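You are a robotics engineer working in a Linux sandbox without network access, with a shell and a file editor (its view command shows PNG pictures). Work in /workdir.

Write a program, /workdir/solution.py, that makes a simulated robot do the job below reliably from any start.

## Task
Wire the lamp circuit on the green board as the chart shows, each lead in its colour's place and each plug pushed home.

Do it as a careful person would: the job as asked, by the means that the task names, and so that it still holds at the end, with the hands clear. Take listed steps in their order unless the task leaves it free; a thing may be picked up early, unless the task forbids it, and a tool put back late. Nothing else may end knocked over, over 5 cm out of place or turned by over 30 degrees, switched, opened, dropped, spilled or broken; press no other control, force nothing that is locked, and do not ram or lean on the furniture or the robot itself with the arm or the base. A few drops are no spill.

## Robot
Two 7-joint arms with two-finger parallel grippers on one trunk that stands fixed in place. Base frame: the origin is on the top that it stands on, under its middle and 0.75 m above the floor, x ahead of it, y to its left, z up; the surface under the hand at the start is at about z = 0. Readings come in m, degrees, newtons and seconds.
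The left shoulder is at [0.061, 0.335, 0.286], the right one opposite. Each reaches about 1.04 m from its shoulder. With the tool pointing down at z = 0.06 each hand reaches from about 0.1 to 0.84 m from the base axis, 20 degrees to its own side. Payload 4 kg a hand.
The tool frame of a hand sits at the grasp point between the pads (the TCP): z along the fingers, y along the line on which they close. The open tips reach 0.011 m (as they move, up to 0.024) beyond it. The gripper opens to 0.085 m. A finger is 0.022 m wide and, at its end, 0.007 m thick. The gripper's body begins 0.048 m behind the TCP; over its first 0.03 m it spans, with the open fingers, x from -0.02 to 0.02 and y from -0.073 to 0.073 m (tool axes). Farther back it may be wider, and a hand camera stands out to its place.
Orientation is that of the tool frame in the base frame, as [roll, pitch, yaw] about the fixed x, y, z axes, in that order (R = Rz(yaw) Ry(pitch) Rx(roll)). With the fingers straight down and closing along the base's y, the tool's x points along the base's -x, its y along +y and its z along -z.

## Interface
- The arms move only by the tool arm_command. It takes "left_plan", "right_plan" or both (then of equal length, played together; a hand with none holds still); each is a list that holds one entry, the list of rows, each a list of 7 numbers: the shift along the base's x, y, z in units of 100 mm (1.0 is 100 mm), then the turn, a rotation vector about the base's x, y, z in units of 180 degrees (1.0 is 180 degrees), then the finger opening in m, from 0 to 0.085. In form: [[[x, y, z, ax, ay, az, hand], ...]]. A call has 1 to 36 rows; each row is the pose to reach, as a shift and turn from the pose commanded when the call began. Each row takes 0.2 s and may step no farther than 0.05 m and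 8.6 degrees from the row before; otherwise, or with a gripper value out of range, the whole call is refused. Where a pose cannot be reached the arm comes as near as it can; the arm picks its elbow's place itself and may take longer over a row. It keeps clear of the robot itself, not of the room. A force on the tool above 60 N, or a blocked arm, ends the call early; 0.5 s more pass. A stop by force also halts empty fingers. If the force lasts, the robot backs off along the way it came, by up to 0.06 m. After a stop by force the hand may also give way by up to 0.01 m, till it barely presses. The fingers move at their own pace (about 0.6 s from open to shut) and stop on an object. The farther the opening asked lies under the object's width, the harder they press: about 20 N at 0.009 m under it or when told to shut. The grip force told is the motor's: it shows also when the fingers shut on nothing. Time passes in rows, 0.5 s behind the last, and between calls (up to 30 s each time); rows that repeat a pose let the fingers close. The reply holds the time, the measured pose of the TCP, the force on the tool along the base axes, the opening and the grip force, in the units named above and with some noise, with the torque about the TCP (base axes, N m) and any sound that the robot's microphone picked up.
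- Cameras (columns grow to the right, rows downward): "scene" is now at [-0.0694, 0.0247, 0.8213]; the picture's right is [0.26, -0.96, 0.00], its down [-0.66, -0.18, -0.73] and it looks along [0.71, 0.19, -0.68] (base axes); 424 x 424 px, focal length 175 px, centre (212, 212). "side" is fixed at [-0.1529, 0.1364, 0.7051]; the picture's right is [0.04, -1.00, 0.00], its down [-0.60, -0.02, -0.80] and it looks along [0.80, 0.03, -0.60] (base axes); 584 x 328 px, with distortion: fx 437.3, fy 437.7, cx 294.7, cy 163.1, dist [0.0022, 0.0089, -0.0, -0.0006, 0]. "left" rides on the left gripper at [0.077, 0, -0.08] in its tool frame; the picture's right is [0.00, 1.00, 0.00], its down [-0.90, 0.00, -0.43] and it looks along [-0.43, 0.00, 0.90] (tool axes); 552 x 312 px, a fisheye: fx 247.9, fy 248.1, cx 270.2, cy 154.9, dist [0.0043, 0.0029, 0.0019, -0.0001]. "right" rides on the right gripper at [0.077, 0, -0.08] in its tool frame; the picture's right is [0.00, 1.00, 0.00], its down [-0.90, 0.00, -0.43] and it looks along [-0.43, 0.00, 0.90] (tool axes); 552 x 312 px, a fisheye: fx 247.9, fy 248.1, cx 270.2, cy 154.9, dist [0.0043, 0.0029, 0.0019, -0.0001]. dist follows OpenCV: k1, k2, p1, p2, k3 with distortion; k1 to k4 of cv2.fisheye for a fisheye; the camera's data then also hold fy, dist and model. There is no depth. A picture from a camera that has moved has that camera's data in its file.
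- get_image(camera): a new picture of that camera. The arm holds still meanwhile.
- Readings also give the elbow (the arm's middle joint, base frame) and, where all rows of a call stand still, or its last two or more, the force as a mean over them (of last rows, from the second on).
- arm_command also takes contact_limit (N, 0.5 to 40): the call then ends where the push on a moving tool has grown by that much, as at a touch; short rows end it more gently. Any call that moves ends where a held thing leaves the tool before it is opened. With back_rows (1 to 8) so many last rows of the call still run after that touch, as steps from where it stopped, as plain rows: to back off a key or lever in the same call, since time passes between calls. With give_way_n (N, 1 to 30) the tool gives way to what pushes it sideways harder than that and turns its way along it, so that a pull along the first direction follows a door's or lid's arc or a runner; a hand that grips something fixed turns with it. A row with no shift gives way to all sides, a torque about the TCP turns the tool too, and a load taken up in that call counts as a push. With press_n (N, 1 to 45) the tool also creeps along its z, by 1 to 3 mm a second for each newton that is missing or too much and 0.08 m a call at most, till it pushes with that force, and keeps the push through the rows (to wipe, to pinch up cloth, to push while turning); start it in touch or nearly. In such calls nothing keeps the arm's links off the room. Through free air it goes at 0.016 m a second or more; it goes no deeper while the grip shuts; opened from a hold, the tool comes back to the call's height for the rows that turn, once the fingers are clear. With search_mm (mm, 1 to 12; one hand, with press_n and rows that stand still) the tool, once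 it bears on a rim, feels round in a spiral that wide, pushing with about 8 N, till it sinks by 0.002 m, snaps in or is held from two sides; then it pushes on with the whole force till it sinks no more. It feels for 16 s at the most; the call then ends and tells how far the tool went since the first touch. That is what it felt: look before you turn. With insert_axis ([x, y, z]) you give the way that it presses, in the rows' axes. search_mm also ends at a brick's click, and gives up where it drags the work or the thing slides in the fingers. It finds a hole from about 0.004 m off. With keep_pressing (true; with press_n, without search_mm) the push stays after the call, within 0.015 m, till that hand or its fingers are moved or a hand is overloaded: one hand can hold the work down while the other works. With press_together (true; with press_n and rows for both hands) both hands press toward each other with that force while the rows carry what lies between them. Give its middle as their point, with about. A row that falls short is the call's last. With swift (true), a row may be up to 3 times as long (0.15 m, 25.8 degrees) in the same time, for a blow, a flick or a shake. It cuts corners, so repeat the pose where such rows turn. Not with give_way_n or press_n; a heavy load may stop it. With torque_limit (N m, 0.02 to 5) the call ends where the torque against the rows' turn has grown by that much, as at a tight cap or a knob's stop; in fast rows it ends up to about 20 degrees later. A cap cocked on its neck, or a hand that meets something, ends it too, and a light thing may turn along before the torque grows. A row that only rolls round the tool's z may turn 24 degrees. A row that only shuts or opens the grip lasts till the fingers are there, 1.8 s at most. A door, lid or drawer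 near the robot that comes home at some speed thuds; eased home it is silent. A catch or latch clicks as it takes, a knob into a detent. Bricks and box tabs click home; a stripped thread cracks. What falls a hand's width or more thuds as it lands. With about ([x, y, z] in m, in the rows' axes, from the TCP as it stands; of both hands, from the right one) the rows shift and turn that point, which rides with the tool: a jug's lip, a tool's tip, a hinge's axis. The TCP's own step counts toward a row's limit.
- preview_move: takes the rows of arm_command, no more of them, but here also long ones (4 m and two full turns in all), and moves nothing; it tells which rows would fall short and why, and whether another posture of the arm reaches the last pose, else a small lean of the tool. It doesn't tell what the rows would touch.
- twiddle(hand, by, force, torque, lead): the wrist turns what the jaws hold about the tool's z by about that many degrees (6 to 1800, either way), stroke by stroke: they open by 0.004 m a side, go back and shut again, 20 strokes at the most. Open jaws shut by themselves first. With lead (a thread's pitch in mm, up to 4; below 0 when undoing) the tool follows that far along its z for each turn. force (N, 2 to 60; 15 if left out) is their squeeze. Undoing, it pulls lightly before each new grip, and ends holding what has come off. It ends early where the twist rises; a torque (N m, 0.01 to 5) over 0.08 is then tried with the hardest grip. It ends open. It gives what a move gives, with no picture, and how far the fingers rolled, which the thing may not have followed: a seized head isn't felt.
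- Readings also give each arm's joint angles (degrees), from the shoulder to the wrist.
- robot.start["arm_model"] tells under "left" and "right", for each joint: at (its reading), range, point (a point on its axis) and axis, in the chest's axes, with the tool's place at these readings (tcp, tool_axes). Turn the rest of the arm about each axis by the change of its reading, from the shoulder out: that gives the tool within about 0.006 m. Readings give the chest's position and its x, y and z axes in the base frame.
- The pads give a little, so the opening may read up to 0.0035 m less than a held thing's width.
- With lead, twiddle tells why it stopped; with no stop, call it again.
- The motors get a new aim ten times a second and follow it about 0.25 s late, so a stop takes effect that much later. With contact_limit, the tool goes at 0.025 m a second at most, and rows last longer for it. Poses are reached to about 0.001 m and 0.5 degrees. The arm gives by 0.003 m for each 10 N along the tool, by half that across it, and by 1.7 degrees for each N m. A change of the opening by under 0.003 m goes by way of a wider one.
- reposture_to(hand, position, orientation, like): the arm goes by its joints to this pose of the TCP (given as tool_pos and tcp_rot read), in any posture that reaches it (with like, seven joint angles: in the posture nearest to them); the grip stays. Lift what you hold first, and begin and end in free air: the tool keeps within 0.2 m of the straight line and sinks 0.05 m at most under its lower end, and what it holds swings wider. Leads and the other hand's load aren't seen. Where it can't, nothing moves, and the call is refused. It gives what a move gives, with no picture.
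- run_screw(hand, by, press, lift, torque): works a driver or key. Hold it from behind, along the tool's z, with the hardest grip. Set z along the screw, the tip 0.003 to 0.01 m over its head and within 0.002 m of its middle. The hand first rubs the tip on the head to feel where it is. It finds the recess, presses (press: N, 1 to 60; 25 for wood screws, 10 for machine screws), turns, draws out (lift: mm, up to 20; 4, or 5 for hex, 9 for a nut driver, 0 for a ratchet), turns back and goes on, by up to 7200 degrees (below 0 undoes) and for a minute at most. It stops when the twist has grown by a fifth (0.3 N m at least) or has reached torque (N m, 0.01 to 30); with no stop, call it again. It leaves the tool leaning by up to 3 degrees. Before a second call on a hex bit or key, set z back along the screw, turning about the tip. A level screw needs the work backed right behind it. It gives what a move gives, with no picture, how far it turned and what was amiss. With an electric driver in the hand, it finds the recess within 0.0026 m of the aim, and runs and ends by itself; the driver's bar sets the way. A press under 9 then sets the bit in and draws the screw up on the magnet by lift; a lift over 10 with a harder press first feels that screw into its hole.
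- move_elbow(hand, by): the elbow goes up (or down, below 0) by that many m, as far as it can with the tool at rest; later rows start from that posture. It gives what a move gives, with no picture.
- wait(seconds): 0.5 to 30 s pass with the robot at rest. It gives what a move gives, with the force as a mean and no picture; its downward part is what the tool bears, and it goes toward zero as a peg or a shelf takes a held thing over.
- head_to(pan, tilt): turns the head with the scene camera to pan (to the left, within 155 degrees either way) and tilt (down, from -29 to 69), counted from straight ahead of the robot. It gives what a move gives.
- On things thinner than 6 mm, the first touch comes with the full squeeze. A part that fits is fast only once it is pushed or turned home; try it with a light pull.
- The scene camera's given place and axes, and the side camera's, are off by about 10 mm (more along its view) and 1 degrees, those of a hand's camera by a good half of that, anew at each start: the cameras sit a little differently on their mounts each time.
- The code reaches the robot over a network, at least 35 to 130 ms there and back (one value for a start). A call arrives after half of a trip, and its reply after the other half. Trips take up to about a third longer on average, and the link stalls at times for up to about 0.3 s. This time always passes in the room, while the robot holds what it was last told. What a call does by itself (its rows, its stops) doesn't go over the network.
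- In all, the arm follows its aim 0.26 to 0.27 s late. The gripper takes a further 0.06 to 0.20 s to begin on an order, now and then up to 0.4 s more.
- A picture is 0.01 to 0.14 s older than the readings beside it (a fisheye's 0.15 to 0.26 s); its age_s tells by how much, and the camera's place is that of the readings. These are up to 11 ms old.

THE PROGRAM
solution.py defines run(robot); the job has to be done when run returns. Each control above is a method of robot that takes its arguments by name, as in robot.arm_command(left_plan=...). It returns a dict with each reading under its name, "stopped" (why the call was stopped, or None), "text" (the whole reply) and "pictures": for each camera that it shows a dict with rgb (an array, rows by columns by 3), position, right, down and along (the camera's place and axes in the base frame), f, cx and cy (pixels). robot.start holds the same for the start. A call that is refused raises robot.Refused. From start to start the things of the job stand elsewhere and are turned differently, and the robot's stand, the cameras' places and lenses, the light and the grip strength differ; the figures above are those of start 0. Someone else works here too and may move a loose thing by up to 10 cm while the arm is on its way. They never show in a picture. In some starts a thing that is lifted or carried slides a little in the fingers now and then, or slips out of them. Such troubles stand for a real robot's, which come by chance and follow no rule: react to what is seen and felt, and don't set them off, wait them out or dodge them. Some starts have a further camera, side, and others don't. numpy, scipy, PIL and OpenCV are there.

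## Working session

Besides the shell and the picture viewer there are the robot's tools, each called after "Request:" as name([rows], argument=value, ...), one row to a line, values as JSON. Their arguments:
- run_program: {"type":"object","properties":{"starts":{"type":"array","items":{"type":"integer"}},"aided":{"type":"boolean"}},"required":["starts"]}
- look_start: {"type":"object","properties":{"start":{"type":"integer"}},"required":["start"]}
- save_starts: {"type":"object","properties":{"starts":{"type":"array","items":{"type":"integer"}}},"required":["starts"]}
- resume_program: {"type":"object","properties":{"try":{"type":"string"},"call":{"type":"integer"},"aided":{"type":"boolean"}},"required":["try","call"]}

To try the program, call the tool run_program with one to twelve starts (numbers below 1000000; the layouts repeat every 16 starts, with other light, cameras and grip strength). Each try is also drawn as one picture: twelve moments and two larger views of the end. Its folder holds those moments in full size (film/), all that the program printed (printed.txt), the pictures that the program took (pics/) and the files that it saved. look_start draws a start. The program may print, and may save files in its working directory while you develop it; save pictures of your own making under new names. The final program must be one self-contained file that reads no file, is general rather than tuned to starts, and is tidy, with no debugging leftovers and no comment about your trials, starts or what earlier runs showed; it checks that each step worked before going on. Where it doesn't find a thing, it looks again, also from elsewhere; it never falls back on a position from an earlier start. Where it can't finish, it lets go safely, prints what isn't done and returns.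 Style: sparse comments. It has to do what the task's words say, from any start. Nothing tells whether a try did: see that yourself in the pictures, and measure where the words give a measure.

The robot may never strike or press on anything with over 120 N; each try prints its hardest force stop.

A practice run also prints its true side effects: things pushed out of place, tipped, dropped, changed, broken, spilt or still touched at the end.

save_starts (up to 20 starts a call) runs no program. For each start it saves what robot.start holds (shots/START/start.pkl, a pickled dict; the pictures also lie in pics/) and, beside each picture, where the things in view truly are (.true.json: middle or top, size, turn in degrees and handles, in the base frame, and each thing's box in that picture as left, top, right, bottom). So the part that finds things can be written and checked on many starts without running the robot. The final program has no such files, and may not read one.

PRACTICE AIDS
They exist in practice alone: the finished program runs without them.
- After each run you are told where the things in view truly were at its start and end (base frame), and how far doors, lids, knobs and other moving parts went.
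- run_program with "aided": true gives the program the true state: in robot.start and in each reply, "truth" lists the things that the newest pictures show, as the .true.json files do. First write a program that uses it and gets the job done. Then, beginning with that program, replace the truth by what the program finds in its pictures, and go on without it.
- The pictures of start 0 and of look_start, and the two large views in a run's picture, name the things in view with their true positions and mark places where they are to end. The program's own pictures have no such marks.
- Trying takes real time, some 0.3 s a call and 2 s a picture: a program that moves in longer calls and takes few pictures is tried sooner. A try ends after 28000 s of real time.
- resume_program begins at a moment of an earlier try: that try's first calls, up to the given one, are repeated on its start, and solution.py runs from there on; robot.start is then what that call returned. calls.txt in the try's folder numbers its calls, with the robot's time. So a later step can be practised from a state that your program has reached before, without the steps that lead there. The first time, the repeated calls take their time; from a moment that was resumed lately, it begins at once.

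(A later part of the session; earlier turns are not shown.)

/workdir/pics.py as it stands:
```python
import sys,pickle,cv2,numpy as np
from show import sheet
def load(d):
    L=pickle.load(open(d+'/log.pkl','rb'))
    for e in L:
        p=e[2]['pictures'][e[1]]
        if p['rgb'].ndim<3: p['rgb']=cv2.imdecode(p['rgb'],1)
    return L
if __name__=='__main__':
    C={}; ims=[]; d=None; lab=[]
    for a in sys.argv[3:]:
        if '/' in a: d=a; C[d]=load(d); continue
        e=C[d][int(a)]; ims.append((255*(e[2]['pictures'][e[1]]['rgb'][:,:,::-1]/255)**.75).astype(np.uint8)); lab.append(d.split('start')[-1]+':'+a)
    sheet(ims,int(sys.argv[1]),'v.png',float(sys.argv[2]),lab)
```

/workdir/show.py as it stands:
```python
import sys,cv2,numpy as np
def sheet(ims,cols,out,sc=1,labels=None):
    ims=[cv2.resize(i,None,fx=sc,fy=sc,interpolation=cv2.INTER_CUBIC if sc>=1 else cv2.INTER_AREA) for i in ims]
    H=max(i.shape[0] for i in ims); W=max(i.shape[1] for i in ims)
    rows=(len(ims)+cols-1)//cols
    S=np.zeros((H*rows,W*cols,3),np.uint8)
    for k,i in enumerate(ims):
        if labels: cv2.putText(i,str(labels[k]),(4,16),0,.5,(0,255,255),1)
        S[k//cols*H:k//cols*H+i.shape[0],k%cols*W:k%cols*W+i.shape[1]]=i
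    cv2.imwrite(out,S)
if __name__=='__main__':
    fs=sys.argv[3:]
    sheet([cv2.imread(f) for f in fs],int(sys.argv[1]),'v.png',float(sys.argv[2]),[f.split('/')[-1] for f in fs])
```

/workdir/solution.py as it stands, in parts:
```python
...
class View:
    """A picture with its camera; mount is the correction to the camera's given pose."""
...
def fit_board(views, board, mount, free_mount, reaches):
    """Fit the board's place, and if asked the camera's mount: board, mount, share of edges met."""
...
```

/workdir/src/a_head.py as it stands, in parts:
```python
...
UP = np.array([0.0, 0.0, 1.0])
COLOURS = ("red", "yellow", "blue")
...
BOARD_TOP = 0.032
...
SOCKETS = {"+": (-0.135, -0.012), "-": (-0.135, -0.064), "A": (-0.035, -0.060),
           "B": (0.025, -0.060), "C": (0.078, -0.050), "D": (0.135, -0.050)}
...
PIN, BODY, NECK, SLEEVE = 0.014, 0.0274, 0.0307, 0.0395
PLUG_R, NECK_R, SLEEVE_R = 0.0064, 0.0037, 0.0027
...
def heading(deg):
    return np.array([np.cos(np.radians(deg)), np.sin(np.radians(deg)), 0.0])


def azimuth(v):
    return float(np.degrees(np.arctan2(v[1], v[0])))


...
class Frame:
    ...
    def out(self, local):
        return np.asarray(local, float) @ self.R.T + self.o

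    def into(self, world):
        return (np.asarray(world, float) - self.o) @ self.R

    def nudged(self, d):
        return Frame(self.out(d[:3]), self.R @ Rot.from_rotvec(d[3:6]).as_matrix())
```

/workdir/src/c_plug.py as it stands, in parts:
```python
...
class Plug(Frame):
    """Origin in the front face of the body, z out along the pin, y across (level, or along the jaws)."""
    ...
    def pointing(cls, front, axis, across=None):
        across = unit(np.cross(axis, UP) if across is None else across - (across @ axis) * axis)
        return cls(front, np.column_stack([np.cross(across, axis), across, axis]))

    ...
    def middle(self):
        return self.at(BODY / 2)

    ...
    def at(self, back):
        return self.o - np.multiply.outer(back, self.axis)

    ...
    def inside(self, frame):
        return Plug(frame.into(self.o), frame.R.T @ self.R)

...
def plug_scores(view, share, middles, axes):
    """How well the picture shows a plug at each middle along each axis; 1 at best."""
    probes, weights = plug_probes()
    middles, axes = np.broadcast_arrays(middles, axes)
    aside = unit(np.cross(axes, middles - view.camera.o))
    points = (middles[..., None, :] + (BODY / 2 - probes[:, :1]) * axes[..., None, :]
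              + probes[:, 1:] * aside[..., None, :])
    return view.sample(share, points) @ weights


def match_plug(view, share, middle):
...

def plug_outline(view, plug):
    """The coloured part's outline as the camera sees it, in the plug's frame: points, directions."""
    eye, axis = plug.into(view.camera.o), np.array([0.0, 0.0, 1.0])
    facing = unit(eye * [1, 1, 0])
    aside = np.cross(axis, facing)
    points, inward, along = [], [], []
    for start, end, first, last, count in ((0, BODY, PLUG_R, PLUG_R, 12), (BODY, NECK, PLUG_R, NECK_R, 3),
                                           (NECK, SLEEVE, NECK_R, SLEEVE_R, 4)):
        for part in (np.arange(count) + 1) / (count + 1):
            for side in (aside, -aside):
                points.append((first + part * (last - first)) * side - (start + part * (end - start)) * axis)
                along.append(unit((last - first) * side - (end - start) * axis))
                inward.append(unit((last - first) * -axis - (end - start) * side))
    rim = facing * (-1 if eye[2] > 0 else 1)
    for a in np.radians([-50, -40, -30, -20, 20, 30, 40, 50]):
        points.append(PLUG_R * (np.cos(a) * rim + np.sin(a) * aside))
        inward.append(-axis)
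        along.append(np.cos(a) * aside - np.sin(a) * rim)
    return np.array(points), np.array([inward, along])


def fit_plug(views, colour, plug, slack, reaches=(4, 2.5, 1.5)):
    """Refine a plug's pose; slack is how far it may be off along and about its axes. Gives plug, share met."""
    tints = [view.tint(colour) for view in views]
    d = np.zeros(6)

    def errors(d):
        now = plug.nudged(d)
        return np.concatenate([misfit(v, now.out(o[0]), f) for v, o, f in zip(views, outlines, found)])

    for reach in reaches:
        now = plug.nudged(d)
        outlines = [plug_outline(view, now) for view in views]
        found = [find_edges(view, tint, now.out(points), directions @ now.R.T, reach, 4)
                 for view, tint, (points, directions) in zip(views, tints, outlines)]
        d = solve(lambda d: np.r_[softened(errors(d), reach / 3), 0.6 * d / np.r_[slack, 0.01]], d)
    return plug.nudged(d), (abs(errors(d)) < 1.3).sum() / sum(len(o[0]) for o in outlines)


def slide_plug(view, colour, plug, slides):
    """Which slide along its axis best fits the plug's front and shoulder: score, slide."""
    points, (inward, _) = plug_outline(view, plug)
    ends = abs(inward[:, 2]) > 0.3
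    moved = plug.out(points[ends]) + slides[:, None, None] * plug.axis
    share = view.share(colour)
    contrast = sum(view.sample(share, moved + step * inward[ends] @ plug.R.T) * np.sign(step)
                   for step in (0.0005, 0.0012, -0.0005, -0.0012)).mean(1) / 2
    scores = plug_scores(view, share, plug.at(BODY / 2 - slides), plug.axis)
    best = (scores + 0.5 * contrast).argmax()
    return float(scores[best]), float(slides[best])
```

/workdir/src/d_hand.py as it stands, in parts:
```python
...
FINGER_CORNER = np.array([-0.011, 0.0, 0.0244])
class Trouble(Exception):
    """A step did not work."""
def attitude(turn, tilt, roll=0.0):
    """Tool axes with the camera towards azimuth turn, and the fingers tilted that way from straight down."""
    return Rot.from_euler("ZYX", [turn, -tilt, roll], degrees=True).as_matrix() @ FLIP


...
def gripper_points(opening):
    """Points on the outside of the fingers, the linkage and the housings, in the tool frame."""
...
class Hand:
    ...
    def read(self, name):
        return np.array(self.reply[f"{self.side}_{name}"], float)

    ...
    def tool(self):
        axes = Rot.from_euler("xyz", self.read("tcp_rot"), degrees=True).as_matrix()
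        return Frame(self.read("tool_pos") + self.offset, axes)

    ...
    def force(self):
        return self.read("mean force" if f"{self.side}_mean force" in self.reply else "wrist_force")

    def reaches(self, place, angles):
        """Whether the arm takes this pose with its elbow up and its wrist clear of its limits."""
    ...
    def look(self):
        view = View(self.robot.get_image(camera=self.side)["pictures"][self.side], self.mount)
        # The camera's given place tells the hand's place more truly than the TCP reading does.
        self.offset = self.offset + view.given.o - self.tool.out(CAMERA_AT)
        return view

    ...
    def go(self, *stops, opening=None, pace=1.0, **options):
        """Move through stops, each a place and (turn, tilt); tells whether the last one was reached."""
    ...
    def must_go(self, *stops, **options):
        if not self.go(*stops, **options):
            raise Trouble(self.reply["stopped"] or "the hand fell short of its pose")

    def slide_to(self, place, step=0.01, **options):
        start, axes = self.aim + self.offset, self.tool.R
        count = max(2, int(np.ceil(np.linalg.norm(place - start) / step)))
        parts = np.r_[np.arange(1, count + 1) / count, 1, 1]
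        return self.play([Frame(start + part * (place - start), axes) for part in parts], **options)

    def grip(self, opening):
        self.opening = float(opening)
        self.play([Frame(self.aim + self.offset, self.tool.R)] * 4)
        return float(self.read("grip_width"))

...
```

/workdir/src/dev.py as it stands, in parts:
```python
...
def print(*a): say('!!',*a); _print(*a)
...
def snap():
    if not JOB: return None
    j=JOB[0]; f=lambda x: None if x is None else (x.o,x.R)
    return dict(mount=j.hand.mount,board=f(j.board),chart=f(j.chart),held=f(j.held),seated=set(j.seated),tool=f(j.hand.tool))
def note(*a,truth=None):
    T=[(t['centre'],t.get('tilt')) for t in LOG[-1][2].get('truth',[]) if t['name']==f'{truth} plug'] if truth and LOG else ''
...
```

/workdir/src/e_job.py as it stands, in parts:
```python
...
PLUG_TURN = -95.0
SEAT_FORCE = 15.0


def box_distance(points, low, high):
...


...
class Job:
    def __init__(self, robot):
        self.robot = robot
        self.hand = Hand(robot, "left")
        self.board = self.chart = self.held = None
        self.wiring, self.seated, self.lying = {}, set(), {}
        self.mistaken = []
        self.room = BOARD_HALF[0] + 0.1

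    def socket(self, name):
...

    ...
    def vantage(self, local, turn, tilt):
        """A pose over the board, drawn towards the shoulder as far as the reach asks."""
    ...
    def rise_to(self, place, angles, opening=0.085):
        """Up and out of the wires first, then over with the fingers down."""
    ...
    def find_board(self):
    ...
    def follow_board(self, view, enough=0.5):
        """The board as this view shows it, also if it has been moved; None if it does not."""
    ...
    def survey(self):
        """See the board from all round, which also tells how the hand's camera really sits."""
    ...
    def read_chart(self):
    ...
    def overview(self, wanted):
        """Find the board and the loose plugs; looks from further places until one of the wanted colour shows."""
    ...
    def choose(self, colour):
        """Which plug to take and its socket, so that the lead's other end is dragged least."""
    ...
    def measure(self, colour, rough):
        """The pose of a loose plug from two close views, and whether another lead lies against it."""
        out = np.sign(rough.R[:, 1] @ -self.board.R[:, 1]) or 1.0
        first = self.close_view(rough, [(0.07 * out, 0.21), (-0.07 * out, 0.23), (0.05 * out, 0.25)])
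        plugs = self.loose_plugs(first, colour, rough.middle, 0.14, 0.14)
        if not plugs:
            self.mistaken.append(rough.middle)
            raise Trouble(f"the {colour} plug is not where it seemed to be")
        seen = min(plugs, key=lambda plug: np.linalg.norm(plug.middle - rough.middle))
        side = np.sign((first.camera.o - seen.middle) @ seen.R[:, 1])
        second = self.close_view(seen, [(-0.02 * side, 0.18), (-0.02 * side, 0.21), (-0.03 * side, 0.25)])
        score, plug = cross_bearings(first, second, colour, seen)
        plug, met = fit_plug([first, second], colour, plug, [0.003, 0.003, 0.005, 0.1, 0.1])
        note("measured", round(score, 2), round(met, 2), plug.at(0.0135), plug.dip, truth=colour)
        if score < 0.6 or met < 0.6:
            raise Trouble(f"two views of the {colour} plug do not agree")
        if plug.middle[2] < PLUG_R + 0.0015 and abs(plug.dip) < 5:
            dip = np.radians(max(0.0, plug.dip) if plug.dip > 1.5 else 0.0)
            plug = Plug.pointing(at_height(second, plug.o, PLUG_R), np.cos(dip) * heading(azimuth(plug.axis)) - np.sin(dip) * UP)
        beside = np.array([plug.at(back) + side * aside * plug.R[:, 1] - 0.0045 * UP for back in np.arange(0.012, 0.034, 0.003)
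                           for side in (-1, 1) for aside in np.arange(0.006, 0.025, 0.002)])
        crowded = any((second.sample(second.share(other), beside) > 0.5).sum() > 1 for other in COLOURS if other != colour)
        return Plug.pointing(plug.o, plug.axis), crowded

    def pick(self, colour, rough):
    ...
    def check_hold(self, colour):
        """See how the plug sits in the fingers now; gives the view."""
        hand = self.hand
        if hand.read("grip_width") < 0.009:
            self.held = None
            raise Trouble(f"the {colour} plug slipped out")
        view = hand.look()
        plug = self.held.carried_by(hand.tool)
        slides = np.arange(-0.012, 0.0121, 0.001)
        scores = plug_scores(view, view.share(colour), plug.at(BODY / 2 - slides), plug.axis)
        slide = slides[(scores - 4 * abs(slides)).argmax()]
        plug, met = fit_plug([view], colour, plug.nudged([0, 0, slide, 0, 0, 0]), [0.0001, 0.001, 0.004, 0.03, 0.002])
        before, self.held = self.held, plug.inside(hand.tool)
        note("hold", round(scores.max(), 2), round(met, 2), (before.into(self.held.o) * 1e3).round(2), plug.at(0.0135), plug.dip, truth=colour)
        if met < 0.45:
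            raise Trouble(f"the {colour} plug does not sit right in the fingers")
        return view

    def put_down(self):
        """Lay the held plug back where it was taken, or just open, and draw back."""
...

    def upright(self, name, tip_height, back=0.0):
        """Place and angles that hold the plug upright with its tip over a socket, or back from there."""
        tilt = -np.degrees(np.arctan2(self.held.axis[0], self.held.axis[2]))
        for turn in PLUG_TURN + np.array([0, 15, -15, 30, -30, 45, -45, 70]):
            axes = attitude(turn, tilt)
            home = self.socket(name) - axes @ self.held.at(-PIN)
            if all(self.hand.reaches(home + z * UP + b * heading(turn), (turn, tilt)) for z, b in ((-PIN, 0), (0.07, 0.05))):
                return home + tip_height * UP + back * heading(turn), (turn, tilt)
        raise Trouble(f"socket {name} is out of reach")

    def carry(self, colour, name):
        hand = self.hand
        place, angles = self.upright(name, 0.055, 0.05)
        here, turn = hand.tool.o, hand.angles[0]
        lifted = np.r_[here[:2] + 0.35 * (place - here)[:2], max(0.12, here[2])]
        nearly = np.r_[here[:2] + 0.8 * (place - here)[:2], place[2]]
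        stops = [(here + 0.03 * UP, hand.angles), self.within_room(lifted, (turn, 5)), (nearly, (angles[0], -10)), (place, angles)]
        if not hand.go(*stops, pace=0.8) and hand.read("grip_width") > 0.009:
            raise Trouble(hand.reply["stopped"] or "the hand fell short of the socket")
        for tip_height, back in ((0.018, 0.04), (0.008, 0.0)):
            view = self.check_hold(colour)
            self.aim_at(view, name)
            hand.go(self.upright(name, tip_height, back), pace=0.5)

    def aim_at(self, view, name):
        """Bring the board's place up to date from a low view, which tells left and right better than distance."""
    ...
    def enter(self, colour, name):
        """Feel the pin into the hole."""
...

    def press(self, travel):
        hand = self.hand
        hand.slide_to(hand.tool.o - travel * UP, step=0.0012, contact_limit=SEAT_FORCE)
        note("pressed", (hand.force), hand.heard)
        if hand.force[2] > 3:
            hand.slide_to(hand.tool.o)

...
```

```bash
cd /workdir; python3 - <<'E'
s=open('src/e_job.py').read()
s=s.replace("[(0.07 * out, 0.21), (-0.07 * out, 0.23), (0.05 * out, 0.25)]","[(0.11 * out, 0.2), (0.07 * out, 0.21), (-0.09 * out, 0.23), (0.05 * out, 0.25)]")
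s=s.replace("[(-0.02 * side, 0.18), (-0.02 * side, 0.21), (-0.03 * side, 0.25)]","[(-0.05 * side, 0.18), (-0.05 * side, 0.21), (-0.02 * side, 0.2), (-0.04 * side, 0.25)]")
a=s.index("        if plug.middle[2] < PLUG_R + 0.0015 and"); b=s.index("        beside = ")
s=s[:a]+'''        rest = PLUG_R + BODY / 2 * abs(plug.axis[2])
        if plug.middle[2] < rest + 0.002:
            axis = plug.axis if abs(plug.dip) > 3 else heading(azimuth(plug.axis))
            plug = Plug.pointing(np.r_[plug.middle[:2], PLUG_R + BODY / 2 * abs(axis[2])] + BODY / 2 * axis, axis)
'''+s[b:]
a=s.index("        slides = np.arange(-0.012"); b=s.index("        return view\n\n    def put_down")
s=s[:a]+'''        score, slide = slide_plug(view, colour, plug, np.arange(-0.014, 0.0141, 0.0005))
        plug, met = fit_plug([view], colour, plug.nudged([0, 0, slide, 0, 0, 0]), [0.0001, 0.001, 0.004, 0.03, 0.002], (3, 2, 1.5))
        before, self.held = self.held, plug.inside(hand.tool)
        note("hold", round(score, 2), round(met, 2), (before.into(self.held.o) * 1e3).round(2), plug.at(0.0125), plug.dip, truth=colour)
        if score < 0.5 or met < 0.3:
            raise Trouble(f"the {colour} plug does not sit right in the fingers")
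'''+s[b:]
a=s.index("    def upright"); b=s.index("    def carry")
s=s[:a]+'''    def best_turn(self, name, point, tilt):
        """The side from which to work at a socket with a point of the tool, clear of the plugs round it."""
        options = []
        for turn in PLUG_TURN + np.arange(-50, 71, 10):
            axes = attitude(turn, tilt)
            home = self.socket(name) - axes @ point
            if all(self.hand.reaches(home + z * UP + b * heading(turn), (turn, tilt)) for z, b in ((0, 0), (0.07, 0), (0.08, 0.05))):
                points = self.board.into(Frame(home, axes).out(gripper_points(0.028)))
                gap = min([0.014] + [box_distance(points, [*SOCKETS[other], 0], [*SOCKETS[other], SLEEVE + 0.03]).min() - PLUG_R
                                     for other in self.filled if other != name])
                options.append((abs(turn - PLUG_TURN) / 4000 - gap, turn))
        if not options:
            raise Trouble(f"socket {name} is out of reach")
        return min(options)[1]

    def upright(self, name, tip_height, back=0.0):
        """Place and angles that hold the plug upright with its tip over a socket, or back from there."""
        tilt = -np.degrees(np.arctan2(self.held.axis[0], self.held.axis[2]))
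        tip = self.socket(name) + tip_height * UP + back * heading(self.side)
        return tip - attitude(self.side, tilt) @ self.held.at(-PIN), (self.side, tilt)

'''+s[b:]
s=s.replace('''        place, angles = self.upright(name, 0.055, 0.05)
''','''        self.side = self.best_turn(name, self.held.o, self.upright(name, 0)[1][1])
        place, angles = self.upright(name, 0.055, 0.05)
''')
s=s.replace("self.wiring, self.seated, self.lying = {}, set(), {}","self.wiring, self.lying = {}, {}\n        self.filled, self.home = set(), set()\n        self.side = PLUG_TURN")
a=s.index("    def press(self"); 
s=s[:a]+'''    def press(self, travel, force):
        """Push down till the plug snaps home or the force is reached; tells whether it snapped."""
        hand = self.hand
        hand.heard = ""
        hand.slide_to(hand.tool.o - travel * UP, step=0.0012, contact_limit=force)
        note("pressed", (hand.force), hand.heard)
        if hand.force[2] > 3:
            hand.slide_to(hand.tool.o)
        return "snap" in hand.heard

    def standing(self, view, name):
        """How the plug stands in a socket, as a low view shows it; None if the view shows none."""
        colour = self.wiring[name]
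        plug = Plug.pointing(self.socket(name), -UP, self.board.R[:, 0])
        score, slide = slide_plug(view, colour, plug, np.arange(-PIN, 0.002, 0.0005))
        plug, met = fit_plug([view], colour, plug.nudged([0, 0, slide, 0, 0, 0]), [0.0003, 0.0003, 0.004, 0.03, 0.03], (3, 2, 1.5))
        note("stands", name, round(score, 2), round(met, 2), ((plug.o - self.socket(name)) * 1e3).round(1), truth=colour)
        return plug if score > 0.55 and met > 0.45 else None

    def let_go(self, name, snapped):
        """Open, draw back, and see how the plug stands."""
        hand = self.hand
        hand.grip(0.026)
        self.held = None
        hand.slide_to(hand.tool.o - 0.04 * hand.tool.R[:, 2])
        plug = self.standing(hand.look(), name)
        if snapped or plug is not None:
            self.filled.add(name)
        if snapped or (plug is not None and plug.o[2] - BOARD_TOP < 0.0018):
            self.home.add(name)

    def insert(self, colour, name):
        self.enter(colour, name)
        snapped = self.press(self.tip()[2] - BOARD_TOP + PIN + 0.008, 15)
        note("front", (self.tip() + PIN * UP - self.socket(name)) * 1e3)
        self.let_go(name, snapped)

    def push_home(self, name):
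        """Take a plug that stands proud by its sleeve, and push on its shoulder."""
        hand = self.hand
        corner = FINGER_CORNER * [-1, 1, 1]
        turn = self.best_turn(name, corner + [0.022, 0, 0.022], -42)

        def pose(height, back):
            axes = attitude(turn, -42)
            return self.socket(name) + height * UP - axes @ (corner + [0, 0, back]), (turn, -42)

        if np.linalg.norm(hand.tool.o - pose(NECK, 0.04)[0]) > 0.06:
            self.rise_to(pose(0.12, 0.08)[0], (turn, -10), 0.026)
            hand.must_go(pose(NECK, 0.09))
        hand.must_go(pose(NECK, 0.035), opening=0.026)
        view = hand.look()
        self.aim_at(view, name)
        plug = self.standing(view, name)
        if plug is None:
            self.filled.discard(name)
            raise Trouble(f"no plug stands in socket {name}")
        gap = plug.o[2] - BOARD_TOP
        hand.go(pose(gap + NECK - 0.0005, 0), pace=0.4)
        note("neck width", hand.grip(0.0))
        hand.look()
        self.let_go(name, self.press(gap + 0.014, 25))

    def inspect(self):
        """Look at all sockets from low down, and take back what is not home after all."""
        gaps = {name: [] for name in self.filled}
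        for x, turn in ((-0.2, -130), (-0.08, -110), (0.05, -110), (0.0, -140), (-0.14, -90), (0.1, -90)):
            doubtful = [name for name in gaps if min(gaps[name], default=1) > 0.0022]
            if not doubtful:
                break
            self.rise_to(*self.vantage((x, -0.17, 0.13), turn, -28))
            view = self.hand.look()
            self.board = self.follow_board(view) or self.board
            for name in doubtful:
                plug = self.standing(view, name)
                if plug is not None:
                    gaps[name].append(plug.o[2] - BOARD_TOP)
        self.filled = {name for name in gaps if gaps[name]}
        self.home = {name for name in self.filled if min(gaps[name]) <= (0.003 if name in self.home else 0.0015)}
        return len(self.home) == len(SOCKETS)

    def step(self, colour):
        proud = [name for name in self.filled - self.home if self.wiring[name] == colour]
        if proud:
            note("== push", proud[0])
            return self.push_home(proud[0])
        self.overview(colour)
        plug, name = self.choose(colour)
        note("== take", colour, self.board.into(plug.middle).round(3), "to", name)
        self.pick(colour, plug)
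        self.carry(colour, name)
        self.insert(colour, name)

    def work(self):
        Hand(self.robot, "right").go((np.array([0.36, -0.33, 0.3]), (180, 0)))
        self.find_board()
        self.survey()
        self.read_chart()
        ends = {colour: [name for name in SOCKETS if self.wiring[name] == colour] for colour in COLOURS}
        order = sorted(COLOURS, key=lambda colour: np.linalg.norm(np.subtract(*(SOCKETS[name] for name in ends[colour]))))
        failures = dict.fromkeys(order, 0)
        for _ in range(30):
            left = [colour for colour in order if not self.home.issuperset(ends[colour]) and failures[colour] < 8]
            if not left:
                if self.inspect() or max(failures.values()) >= 8:
                    break
                continue
            colour = min(left, key=lambda colour: failures[colour] // 3)
            try:
                self.step(colour)
            except (Trouble, self.robot.Refused) as trouble:
                print(f"Trying again: {trouble}.")
                failures[colour] += 1
                self.put_down()
        self.rise_to(*self.vantage((0, -0.17, 0.28), -90, 3))
        self.hand.look()


def run(robot):
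    job = Job(robot)
    try:
        job.work()
    except (Trouble, robot.Refused) as trouble:
        print(f"Stopped: {trouble}.")
        job.put_down()
    missing = [name for name in SOCKETS if name not in job.home]
    print(f"Not done: no plug is home in {', '.join(missing)}." if missing else "All six plugs are home.")


'''
s=s.replace("self.seated","self.filled").replace("SEAT_FORCE = 15.0\n","")
open('src/e_job.py','w').write(s)
s=open('src/dev.py').read()
s=s.replace("seated=set(j.seated)","filled=set(j.filled),home=set(j.home),wiring=dict(j.wiring),room=j.room")
open('src/dev.py','w').write(s)
E
cat > mk.sh <<'E'
cd /workdir; cat src/a_head.py src/b_vision.py src/c_plug.py src/d_hand.py src/e_job.py src/dev.py $1 > solution.py; python3 -c "import solution"
E
cat > exp1.py <<'E'
_ins=Job.insert
def _short(self,colour,name):
    self.enter(colour,name)
    self.hand.slide_to(self.hand.tool.o-(self.tip()[2]-BOARD_TOP+DEPTH.pop())*UP,step=.0012,contact_limit=12)
    self.let_go(name,False)
DEPTH=[.006,.008,.010,.007,.009,.011]+[.01]*20
DEPTH.reverse()
Job.insert=_short
E
sh mk.sh exp1.py
```

```text
(no output)
```

Request:
run_program(starts=[0], aided=true)

```text
start 0: the program ran to its end; ended at 546 s after 305 calls; force stops 0; side effects: none; picture: runs/009_start0/film.png
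truly, at the start (base frame, m): red lead middle [0.683, 0.279, 0.003]; red plug middle [0.545, 0.118, 0.006], turned -76.0 degrees; red plug middle [0.822, 0.439, 0.006], turned -79.0 degrees; yellow lead middle [0.533, 0.177, 0.003]; yellow plug middle [0.396, 0.016, 0.006], turned -100.0 degrees; yellow plug middle [0.67, 0.339, 0.006], turned -106.0 degrees; blue lead middle [0.541, 0.29, 0.003]; blue plug middle [0.402, 0.13, 0.006], turned -126.0 degrees; blue plug middle [0.68, 0.45, 0.006], turned -64.0 degrees; slide switch middle [0.412, 0.403, 0.044], slid to 0.0 (shut 0.0, open 0.014); wiring chart middle [0.237, 0.558, 0.133], turned 43.0 degrees; circuit board middle [0.44, 0.39, 0.033], turned 42.0 degrees
truly, at the end (base frame, m): red lead middle [0.38, 0.338, 0.081]; red plug middle [0.348, 0.289, 0.052], turned -140.0 degrees; red plug middle [0.455, 0.323, 0.051], turned 85.0 degrees; yellow lead middle [0.516, 0.458, 0.071]; yellow plug middle [0.499, 0.363, 0.048], turned -128.0 degrees; yellow plug middle [0.532, 0.406, 0.045], turned 109.0 degrees; blue lead middle [0.484, 0.358, 0.081]; blue plug middle [0.384, 0.252, 0.045], turned -95.0 degrees; blue plug middle [0.573, 0.444, 0.045], turned 116.0 degrees; slide switch middle [0.412, 0.403, 0.044], slid to 0.0 (shut 0.0, open 0.014); circuit board middle [0.44, 0.39, 0.033], turned 42.0 degrees
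truly, parts that move: slide switch slides from 0 (shut) to 14 (open) mm: 0 at the start, 0 to 0 on the way, 0 at the end
Trying again: no plug stands in socket B.
Trying again: two views of the yellow plug do not agree.
Trying again: two views of the yellow plug do not agree.
Trying again: two views of the yellow plug do not agree.
Trying again: two views of the yellow plug do not agree.
Trying again: two views of the yellow plug do not agree.
Trying again: two views of the yellow plug do not agree.
Trying again: two views of the yellow plug do not agree.
Not done: no plug is home in B.
```

```bash
cd /workdir; cat > nn.sh <<'E'
# notes without the routine lines
grep -v -e '^  seen' -e '^board' -e '^aim' -e '^hold' -e '^again' -e '^chart' -e '^survey' $1/notes.txt | awk '/^   #/{ if ($0 ~ /pic/) {p=$NF; next}; if ($0 !~ /stopped|reach|heard/) next} {print "["p"]", $0}' | cut -c1-${2:-200}
E
sh nn.sh runs/009_start0 210 | head -150
```

```text
[6] == take yellow [-0.29  -0.248 -0.026] to B 
[8] measured 1.0 0.99 [0.396  0.0163 0.008 ] -0.6299 [([0.396, 0.016, 0.006], 90), ([0.67, 0.339, 0.006], 90)]
[8] grasp (0.0, array([0.4082, 0.0309, 0.0249]), (-129.8848879248742, 50.0), 0.03) False 
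[13] poke (0, 0) [ 0.95  0.81 -3.22] [ 0.18 -0.05  2.7 ] [([0.499, 0.362, 0.067], 0), ([0.713, 0.367, 0.006], 90)]
[14] stands B 0.79 0.96 [0.3 0.  8.1] [([0.499, 0.363, 0.052], 0), ([0.726, 0.361, 0.006], 90)]
[14] == push B 
[15] stands B 0.83 1.0 [ 0.2 -0.1  8.2] [([0.499, 0.363, 0.052], 0), ([0.726, 0.361, 0.006], 90)]
[15] neck width 0.0072 
[16]    #45 90.8 arm_ l {'contact_limit': 25} [0.4988, 0.3544, 0.0874] [-95 -43   0] F [-1.3, -0.7, 0.6] w 0.0078 20.1 q [ 19  45  -6 104  52  62  32] stopped in row 19 (left hand): the force on the tool change
[16] pressed [-1.3 -0.7  0.6] snap 
[17] stands B 0.84 0.96 [0.1 0.  1.2] [([0.499, 0.363, 0.045], 0), ([0.731, 0.361, 0.006], 90)]
[18] == take yellow [ 0.195 -0.218 -0.026] to C 
[20] measured 1.0 1.0 [0.7299 0.3612 0.0067] 0.4788 [([0.499, 0.363, 0.045], 0), ([0.731, 0.361, 0.006], 90)]
[20] grasp (0.0, array([0.7156, 0.3739, 0.0249]), (-41.52489490886438, 50.0), 0.03) False 
[25]    #71 132.7 arm_ l {'contact_limit': 3.5} [0.5232, 0.3724, 0.0942] [-115  -39    0] F [-5.5, -6.9, 13.0] w 0.0125 20.0 q [ 20  38   1 115  64  42  41] stopped in row 4 (left hand): the force on the tool c
[25] poke (0, 0) [ -0.05 -17.77  17.06] [-5.5 -6.9 13. ] [([0.504, 0.369, 0.046], 20), ([0.53, 0.391, 0.074], 2)]
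[25]    #72 134.1 arm_ l {'contact_limit': 3.5} [0.5226, 0.3706, 0.0962] [-115  -39    0] F [-3.5, -4.0, 9.0] w 0.0125 19.5 q [ 20  38   1 115  64  43  42] stopped in row 4 (left hand): the force on the tool ch
[25] poke (0, 0) [ -0.77 -19.52  19.06] [-3.5 -4.   9. ] [([0.504, 0.369, 0.046], 20), ([0.53, 0.391, 0.074], 2)]
[26]    #76 139.3 arm_ l {'contact_limit': 3.5} [0.5237, 0.3907, 0.0717] [-115  -39    1] F [0.5, 0.2, -1.5] w 0.0125 19.6 q [ 20  41   4 117  70  38  35] stopped in row 8 (left hand): the force on the tool cha
[26] poke (1, 0) [ 0.79  1.02 -5.28] [ 0.5  0.2 -1.5] [([0.504, 0.368, 0.047], 19), ([0.53, 0.386, 0.079], 2)]
[27] stands C 0.85 1.0 [-0.1  0.1  9.6] [([0.499, 0.363, 0.048], 1), ([0.532, 0.408, 0.053], 3)]
[27] == push C 
[28] stands C 0.83 1.0 [-0.2  0.1  9.8] [([0.499, 0.363, 0.048], 1), ([0.532, 0.408, 0.053], 3)]
[28] neck width 0.0062 
[29]    #86 155.2 arm_ l {'contact_limit': 25} [0.5305, 0.396, 0.0877] [-105  -43    0] F [-2.8, -2.3, 1.8] w 0.0063 19.2 q [ 20  43   3 108  59  49  38] stopped in row 21 (left hand): the force on the tool cha
[29] pressed [-2.8 -2.3  1.8] snap 
[30] stands C 0.83 1.0 [-0.1 -0.   1.4] [([0.499, 0.363, 0.048], 1), ([0.532, 0.407, 0.045], 1)]
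[31] == take red [ 0.319 -0.221 -0.026] to A 
[33] measured 1.0 0.99 [0.8212 0.439  0.0073] -0.2591 [([0.545, 0.118, 0.006], 90), ([0.822, 0.439, 0.006], 90)]
[33] grasp (0.0, array([0.8087, 0.4245, 0.0249]), (49.273049120610864, 50.0), 0.03) False 
[38] poke (0, 0) [ 0.47  0.71 -3.17] [-0.44 -0.07  1.63] [([0.524, 0.073, 0.006], 90), ([0.454, 0.322, 0.067], 1)]
[39] stands A 0.78 0.61 [-0.1 -0.  -1.3] [([0.528, 0.075, 0.006], 90), ([0.455, 0.323, 0.051], 1)]
[40] == take red [-0.149 -0.293 -0.026] to + 
[42] measured 1.0 0.96 [0.5273 0.076  0.0073] -1.0405 [([0.528, 0.075, 0.006], 90), ([0.455, 0.323, 0.051], 1)]
[42] grasp (0.0, array([0.5201, 0.0937, 0.0249]), (-67.8275153209081, 50.0), 0.03) False 
[47] poke (0, 0) [-0.04  0.38 -2.73] [-0.49  2.33  1.54] [([0.349, 0.291, 0.067], 0), ([0.455, 0.323, 0.051], 1)]
[48] stands + 0.68 0.59 [-0.3 -0.  -1.6] [([0.348, 0.289, 0.052], 3), ([0.455, 0.323, 0.051], 0)]
[49] == take blue [-0.207 -0.167 -0.026] to - 
[51] measured 0.99 0.85 [0.4019 0.1308 0.0069] -0.4868 [([0.402, 0.13, 0.006], 90), ([0.68, 0.45, 0.006], 90)]
[51] grasp (0.0, array([0.4143, 0.1454, 0.0249]), (-130.07297263155286, 50.0), 0.03) False 
[56] poke (0, 0) [ 0.2   0.54 -2.75] [0.83 0.92 2.81] [([0.384, 0.252, 0.066], 1), ([0.654, 0.426, 0.006], 90)]
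[57] stands - 0.85 0.74 [-0.   0.1  6. ] [([0.384, 0.252, 0.05], 1), ([0.665, 0.432, 0.006], 90)]
[57] == push - 
[58] stands - 0.83 0.57 [-0.1  0.1  6.3] [([0.384, 0.252, 0.05], 1), ([0.665, 0.432, 0.006], 90)]
[58] neck width 0.0068 
[59]    #176 305.1 arm_ l {'contact_limit': 25} [0.3826, 0.2429, 0.0871] [-95 -42   0] F [-0.3, 0.5, 0.2] w 0.0072 19.6 q [ 51  42  10 111  31  58  29] stopped in row 16 (left hand): the force on the tool chang
[59] pressed [-0.3  0.5  0.2] snap 
[60] stands - 0.84 0.72 [-0.2  0.1  0.5] [([0.384, 0.252, 0.045], 0), ([0.668, 0.433, 0.006], 90)]
[61] == take blue [ 0.2   -0.122 -0.026] to D 
[63] measured 1.0 0.88 [0.6685 0.4329 0.0068] 0.963 [([0.384, 0.252, 0.045], 0), ([0.668, 0.433, 0.006], 90)]
[63] grasp (0.5, array([0.6575, 0.42  , 0.0258]), (49.78164456917045, 45.0), 0.03) False 
[68]    #202 350.7 arm_ l {'contact_limit': 3.5} [0.5814, 0.4269, 0.0734] [-65 -45   0] F [-0.9, 0.3, 0.5] w 0.0128 20.1 q [18 63 19 65 21 79 51] stopped in row 8 (left hand): the force on the tool changed by a
[68] poke (0, 0) [-0.46  1.17 -2.34] [-0.9  0.3  0.5] [([0.384, 0.252, 0.045], 0), ([0.572, 0.443, 0.066], 1)]
[69] stands D 0.87 0.7 [-0.2 -0.1  6.1] [([0.384, 0.252, 0.045], 0), ([0.573, 0.444, 0.05], 1)]
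[69] == push D 
[70] stands D 0.83 0.74 [-0.   0.1  5.8] [([0.384, 0.252, 0.045], 0), ([0.573, 0.444, 0.05], 1)]
[70] neck width 0.0074 
[71]    #212 367.3 arm_ l {'contact_limit': 25} [0.5783, 0.4374, 0.0871] [-65 -42   0] F [-3.91, -1.58, 25.25] w 0.0074 20.0 q [16 60 18 68 21 76 52]  {'heard': 'snap'}
[71] pressed [-3.91 -1.58 25.25] snap 
[72] stands D 0.83 0.74 [-0. -0.  1.] [([0.384, 0.252, 0.045], 0), ([0.573, 0.444, 0.045], 1)]
[73] stands + 0.57 0.65 [-0.3 -0.1 -2.6] [([0.348, 0.289, 0.052], 3), ([0.455, 0.323, 0.051], 1)]
[73] stands A 0.74 0.67 [-0.  -0.  -1.8] [([0.348, 0.289, 0.052], 3), ([0.455, 0.323, 0.051], 1)]
[73] stands D 0.0 0.0 [ 0.  0. 14.] [([0.384, 0.252, 0.045], 0), ([0.573, 0.444, 0.045], 1)]
[73] stands C 0.87 0.98 [-0.1  0.  -0.1] [([0.499, 0.363, 0.048], 0), ([0.532, 0.406, 0.045], 0)]
[73] stands - 0.83 0.89 [0.  0.1 0.3] [([0.384, 0.252, 0.045], 0), ([0.573, 0.444, 0.045], 1)]
[73] stands B 0.7 0.96 [ 0.1 -0.   4. ] [([0.499, 0.363, 0.048], 0), ([0.532, 0.406, 0.045], 0)]
[74] stands D 0.89 0.91 [-0.1  0.   1.1] [([0.384, 0.252, 0.045], 0), ([0.573, 0.444, 0.045], 1)]
[74] stands B 0.67 0.91 [-0.  -0.   4.5] [([0.499, 0.363, 0.048], 0), ([0.532, 0.406, 0.045], 0)]
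[75] stands B 0.62 0.91 [-0.  -0.   4.1] [([0.499, 0.363, 0.048], 0), ([0.532, 0.406, 0.045], 0)]
[76] stands B 0.61 0.89 [-0.1 -0.   4.2] [([0.499, 0.363, 0.048], 0), ([0.532, 0.406, 0.045], 0)]
[77] stands B 0.65 0.89 [-0.  -0.   4.2] [([0.499, 0.363, 0.048], 0), ([0.532, 0.406, 0.045], 0)]
[78] stands B 0.67 0.93 [-0.1 -0.2  4.5] [([0.499, 0.363, 0.048], 0), ([0.532, 0.406, 0.045], 0)]
[78] == push B 
[79] stands B 0.45 0.83 [-0. -0.  4.] [([0.499, 0.363, 0.048], 0), ([0.532, 0.406, 0.045], 0)]
[79] !! Trying again: no plug stands in socket B.
[80] == take yellow [ 0.026 -0.045  0.006] to B 
[82] measured 0.6 0.45 [0.4982 0.3641 0.0682] 28.9845 [([0.499, 0.363, 0.048], 0), ([0.532, 0.406, 0.045], 0)]
[82] !! Trying again: two views of the yellow plug do not agree.
[83] == take yellow [ 0.025 -0.047  0.006] to B 
[85] measured 0.52 0.4 [0.4972 0.3621 0.0571] 22.6931 [([0.499, 0.363, 0.048], 0), ([0.532, 0.406, 0.045], 0)]
[85] !! Trying again: two views of the yellow plug do not agree.
[86] == take yellow [ 0.026 -0.049  0.006] to B 
[88] measured 0.51 0.41 [0.4979 0.3624 0.0544] 9.5155 [([0.499, 0.363, 0.048], 0), ([0.532, 0.406, 0.045], 0)]
[88] !! Trying again: two views of the yellow plug do not agree.
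[89] == take yellow [ 0.027 -0.046  0.006] to B 
[91] measured 0.54 0.25 [0.4947 0.3589 0.0516] 5.8483 [([0.499, 0.363, 0.048], 0), ([0.532, 0.406, 0.045], 0)]
[91] !! Trying again: two views of the yellow plug do not agree.
[92] == take yellow [ 0.027 -0.047  0.006] to B 
[94] measured 0.54 0.39 [0.4976 0.3622 0.0553] 13.1042 [([0.499, 0.363, 0.048], 0), ([0.532, 0.406, 0.045], 0)]
[94] !! Trying again: two views of the yellow plug do not agree.
[95] == take yellow [ 0.024 -0.048  0.006] to B 
[97] measured 0.55 0.3 [0.4899 0.3589 0.0556] 21.6392 [([0.499, 0.363, 0.048], 0), ([0.532, 0.406, 0.045], 0)]
[97] !! Trying again: two views of the yellow plug do not agree.
[98] == take yellow [ 0.027 -0.047  0.006] to B 
[100] measured 0.56 0.3 [0.4918 0.3556 0.0544] 22.4899 [([0.499, 0.363, 0.048], 0), ([0.532, 0.406, 0.045], 0)]
[100] !! Trying again: two views of the yellow plug do not agree.
[101] stands + 0.57 0.67 [-0.2 -0.1 -2.5] [([0.348, 0.289, 0.052], 3), ([0.455, 0.323, 0.051], 1)]
[101] stands A 0.72 0.67 [-0. -0. -2.] [([0.348, 0.289, 0.052], 3), ([0.455, 0.323, 0.051], 1)]
[101] stands D 0.0 0.0 [ 0.  0. 14.] [([0.384, 0.252, 0.045], 0), ([0.573, 0.444, 0.045], 1)]
[101] stands C 0.92 1.0 [-0.1  0.   0.1] [([0.499, 0.363, 0.048], 0), ([0.532, 0.406, 0.045], 0)]
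[101] stands - 0.83 0.83 [-0.1  0.1  0.2] [([0.384, 0.252, 0.045], 0), ([0.573, 0.444, 0.045], 1)]
[102] stands D 0.85 0.96 [-0.1  0.   1.3] [([0.384, 0.252, 0.045], 0), ([0.573, 0.444, 0.045], 1)]
[103] !! Not done: no plug is home in B.
```

```bash
cd /workdir; python3 pics.py 2 1.6 runs/009_start0 39 48 25 73 79 74
```

```text
(no output)
```

View /workdir/v.png

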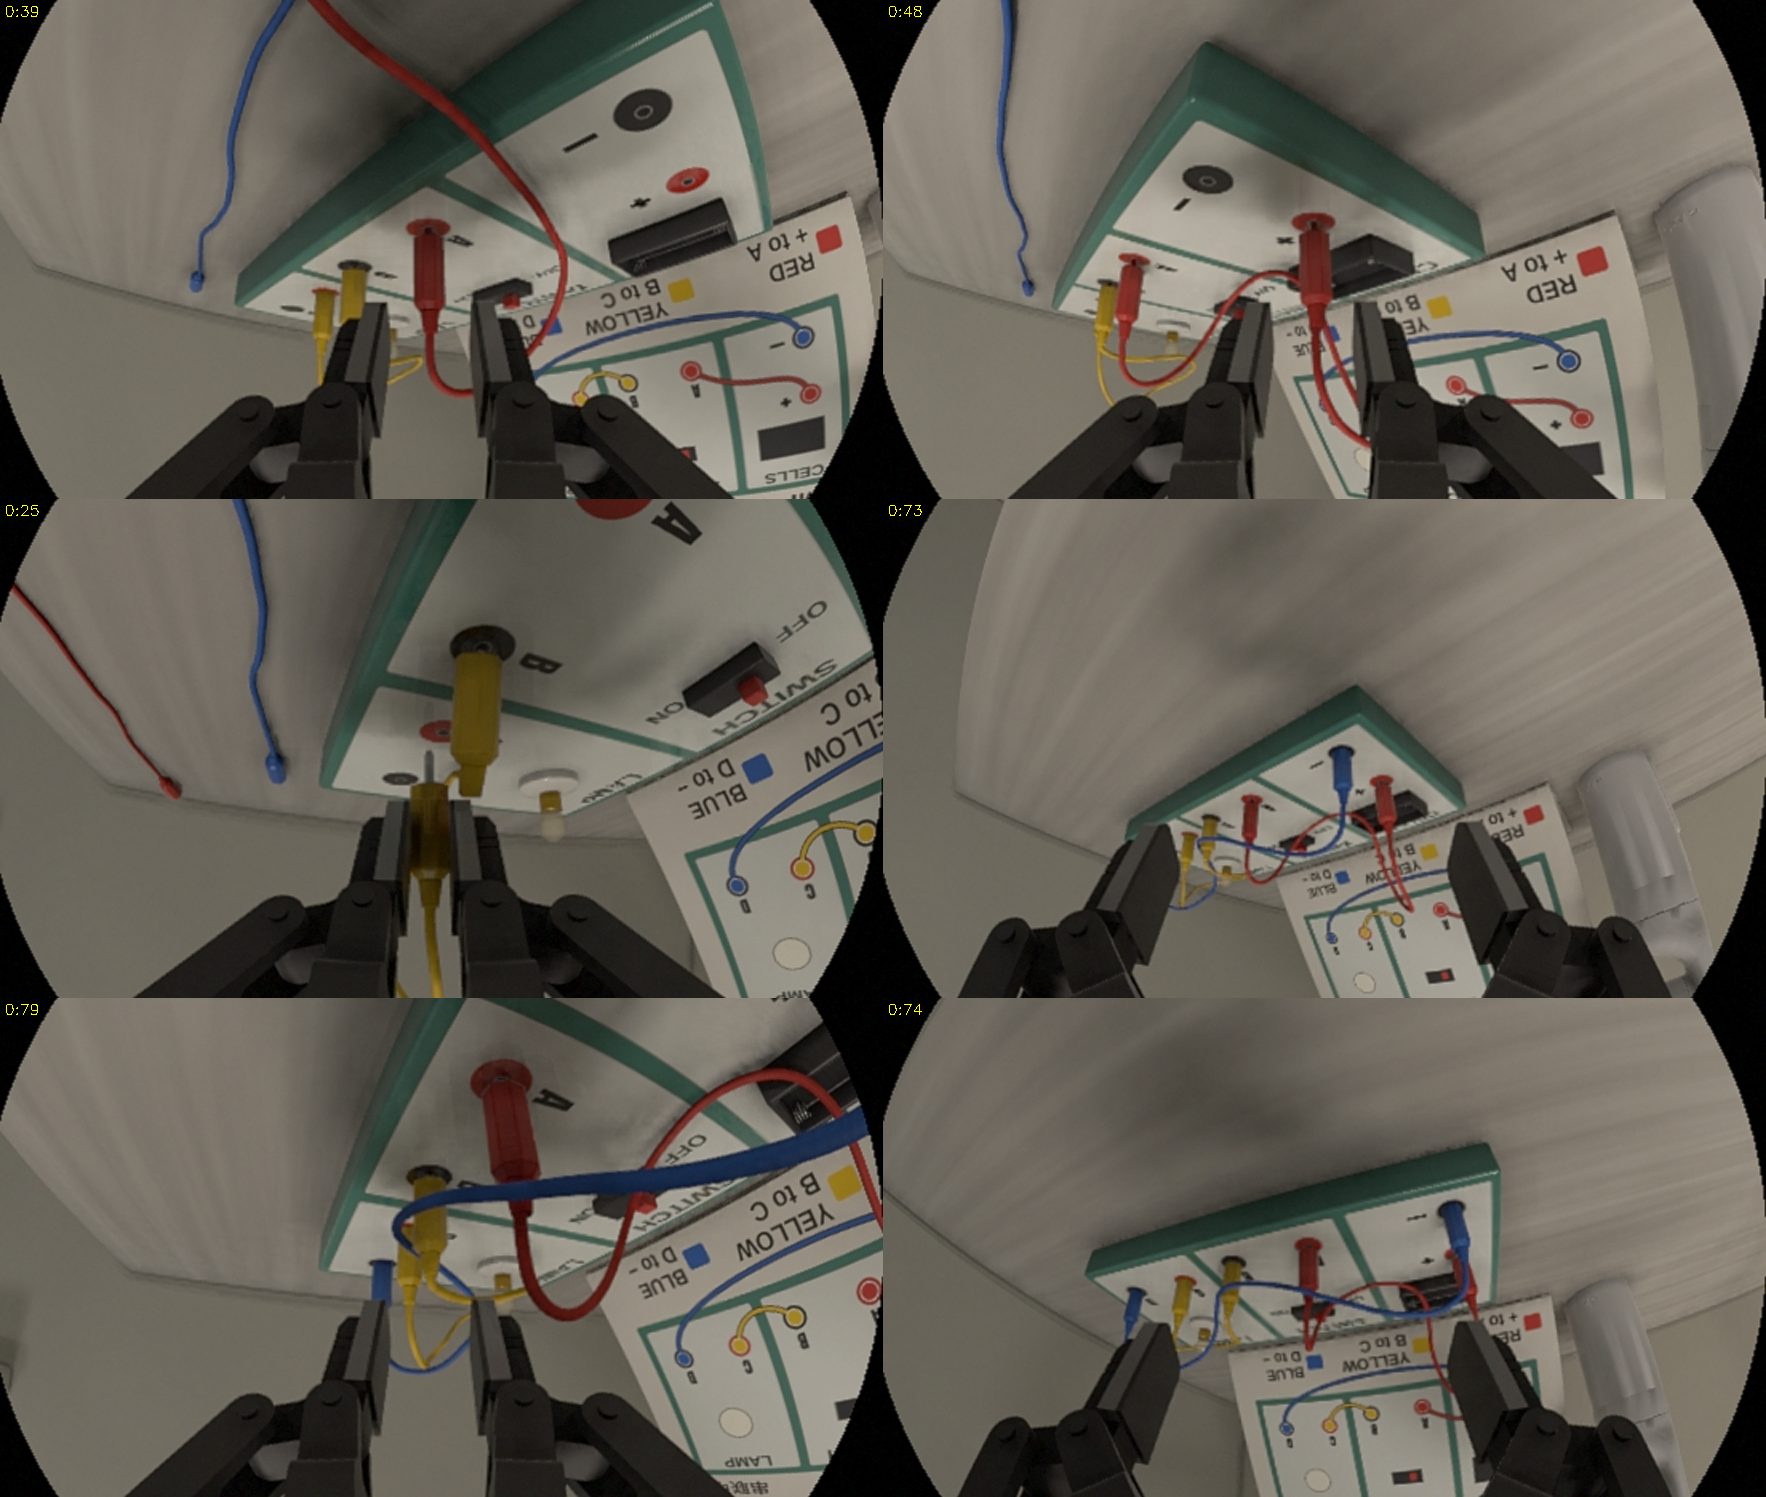

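```bash
cd /workdir; python3 - <<'E'
s=open('src/c_plug.py').read()
s=s.replace("def plug_outline(view, plug):","def plug_outline(view, plug, front=True):")
s=s.replace("for a in np.radians([-50, -40, -30, -20, 20, 30, 40, 50]):","for a in np.radians([-50, -40, -30, -20, 20, 30, 40, 50] if front else []):")
s=s.replace("def fit_plug(views, colour, plug, slack, reaches=(4, 2.5, 1.5)):","def fit_plug(views, colour, plug, slack, reaches=(4, 2.5, 1.5), front=True):")
s=s.replace("[plug_outline(view, now) for view in views]","[plug_outline(view, now, front) for view in views]")
s=s.replace("def slide_plug(view, colour, plug, slides):","def slide_plug(view, colour, plug, slides, front=True):")
s=s.replace("points, (inward, _) = plug_outline(view, plug)","points, (inward, _) = plug_outline(view, plug, front)")
s=s.replace("(scores + 0.5 * contrast).argmax()","(scores + (0.5 if front else 4) * contrast).argmax()")
open('src/c_plug.py','w').write(s)
E
sh mk.sh; cat > t4.py <<'E'
import sys
from solution import *
from pics import load
from builtins import print
for d,items in (('runs/008_start0',((32,'A'),(41,'+'),(41,'A'),(14,'B'),(23,'C'),(58,'-'))),('runs/009_start0',((39,'A'),(48,'+'),(48,'A'),(73,'+'),(73,'A'),(74,'A'),(75,'A'),(76,'A'),(77,'A'),(78,'A'),(75,'+'),(76,'+'),(77,'+'),(78,'+'),(73,'B'),(73,'C'),(73,'-'),(74,'B'),(74,'C'),(74,'D'),(79,'B')))):
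  L=load(d)
  for i,name in items:
    n,cam,r,s=L[i]; v=View(r['pictures'][cam],s['mount']); c={'+':'red','A':'red','B':'yellow','C':'yellow'}.get(name,'blue')
    b=Frame(*s['board']); b2,_,m=fit_board([v],b,s['mount'],False,(5,3,2,2))
    p=Plug.pointing(b2.out([*SOCKETS[name],0]),-UP,np.array([1.,0,0]))
    T=np.array([t['centre'] for t in r['truth'] if t['name']==c+' plug']); T=T[np.linalg.norm(T-p.o,axis=1).argmin()]
    sc,sl=slide_plug(v,c,p,-np.arange(-.002,.014,.0005),False)
    q,met=fit_plug([v],c,p.nudged([0,0,sl,0,0,0]),[0.0003, 0.0003, 0.002, 0.03, 0.03],(2,1.5),False)
    print(i,name,round(m,2),round(sc,2),round(-sl*1e3,1),round(met,2),(q.o-p.o).round(4)*1e3,round((T[2]-.045)*1e3))
E
python3 t4.py
```

```text
32 A 0.71 0.83 2.0 1.0 [0.2 0.  1.2] 0
41 + 0.65 0.74 1.5 0.95 [-0.3  0.   1.4] 0
41 A 0.65 0.83 2.5 1.0 [-0.1  0.1  1.4] 0
14 B 0.69 0.67 5.0 0.89 [ 0.6 -0.   1.6] 0
23 C 0.71 0.83 2.5 1.0 [0.2 0.  1.3] 1
58 - 0.6 0.83 5.5 0.68 [0.2 0.  5.3] 4
39 A 0.77 0.5 7.0 1.0 [ 0.1 -0.   7. ] 6
48 + 0.74 0.47 7.5 0.89 [-0.3 -0.   7.8] 7
48 A 0.74 0.54 7.0 1.0 [-0.2  0.1  6.8] 6
73 + 0.71 0.28 11.0 1.0 [-0.4 -0.1  8.5] 7
73 A 0.71 0.42 6.5 0.89 [-0.1  0.   7.1] 6
74 A 0.8 0.51 2.5 0.79 [-0.2 -0.1  4.3] 6
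75 A 0.81 0.22 7.5 0.84 [-0.  -0.1  7.7] 6
76 A 0.85 0.52 -1.0 0.66 [ 0.  -0.  -0.1] 6
77 A 0.82 0.46 4.0 0.92 [-0.   0.   5.7] 6
78 A 0.79 0.2 7.5 0.84 [ 0.  -0.1  7. ] 6
75 + 0.81 0.7 -2.0 0.66 [-0.1 -0.3 -0.1] 7
76 + 0.85 0.51 0.5 0.68 [-0.3 -0.4  0.8] 7
77 + 0.82 0.43 8.5 0.74 [-0.3 -0.3  7.9] 7
78 + 0.79 0.54 -1.0 0.84 [-0.1 -0.4  3.3] 7
73 B 0.71 0.53 4.5 0.95 [ 0.1 -0.   3.4] 3
73 C 0.71 0.8 3.5 1.0 [-0.1  0.   1.1] 0
73 - 0.71 0.69 2.0 0.87 [ 0.   0.  -0.4] 0
74 B 0.8 0.51 5.5 0.87 [0.  0.  5.6] 3
74 C 0.8 0.83 2.0 1.0 [ 0.1 -0.   1.1] 0
74 D 0.8 0.79 2.5 0.87 [-0.1  0.   0.5] 0
79 B 0.7 0.43 4.0 0.82 [-0.1  0.   4.1] 3
```

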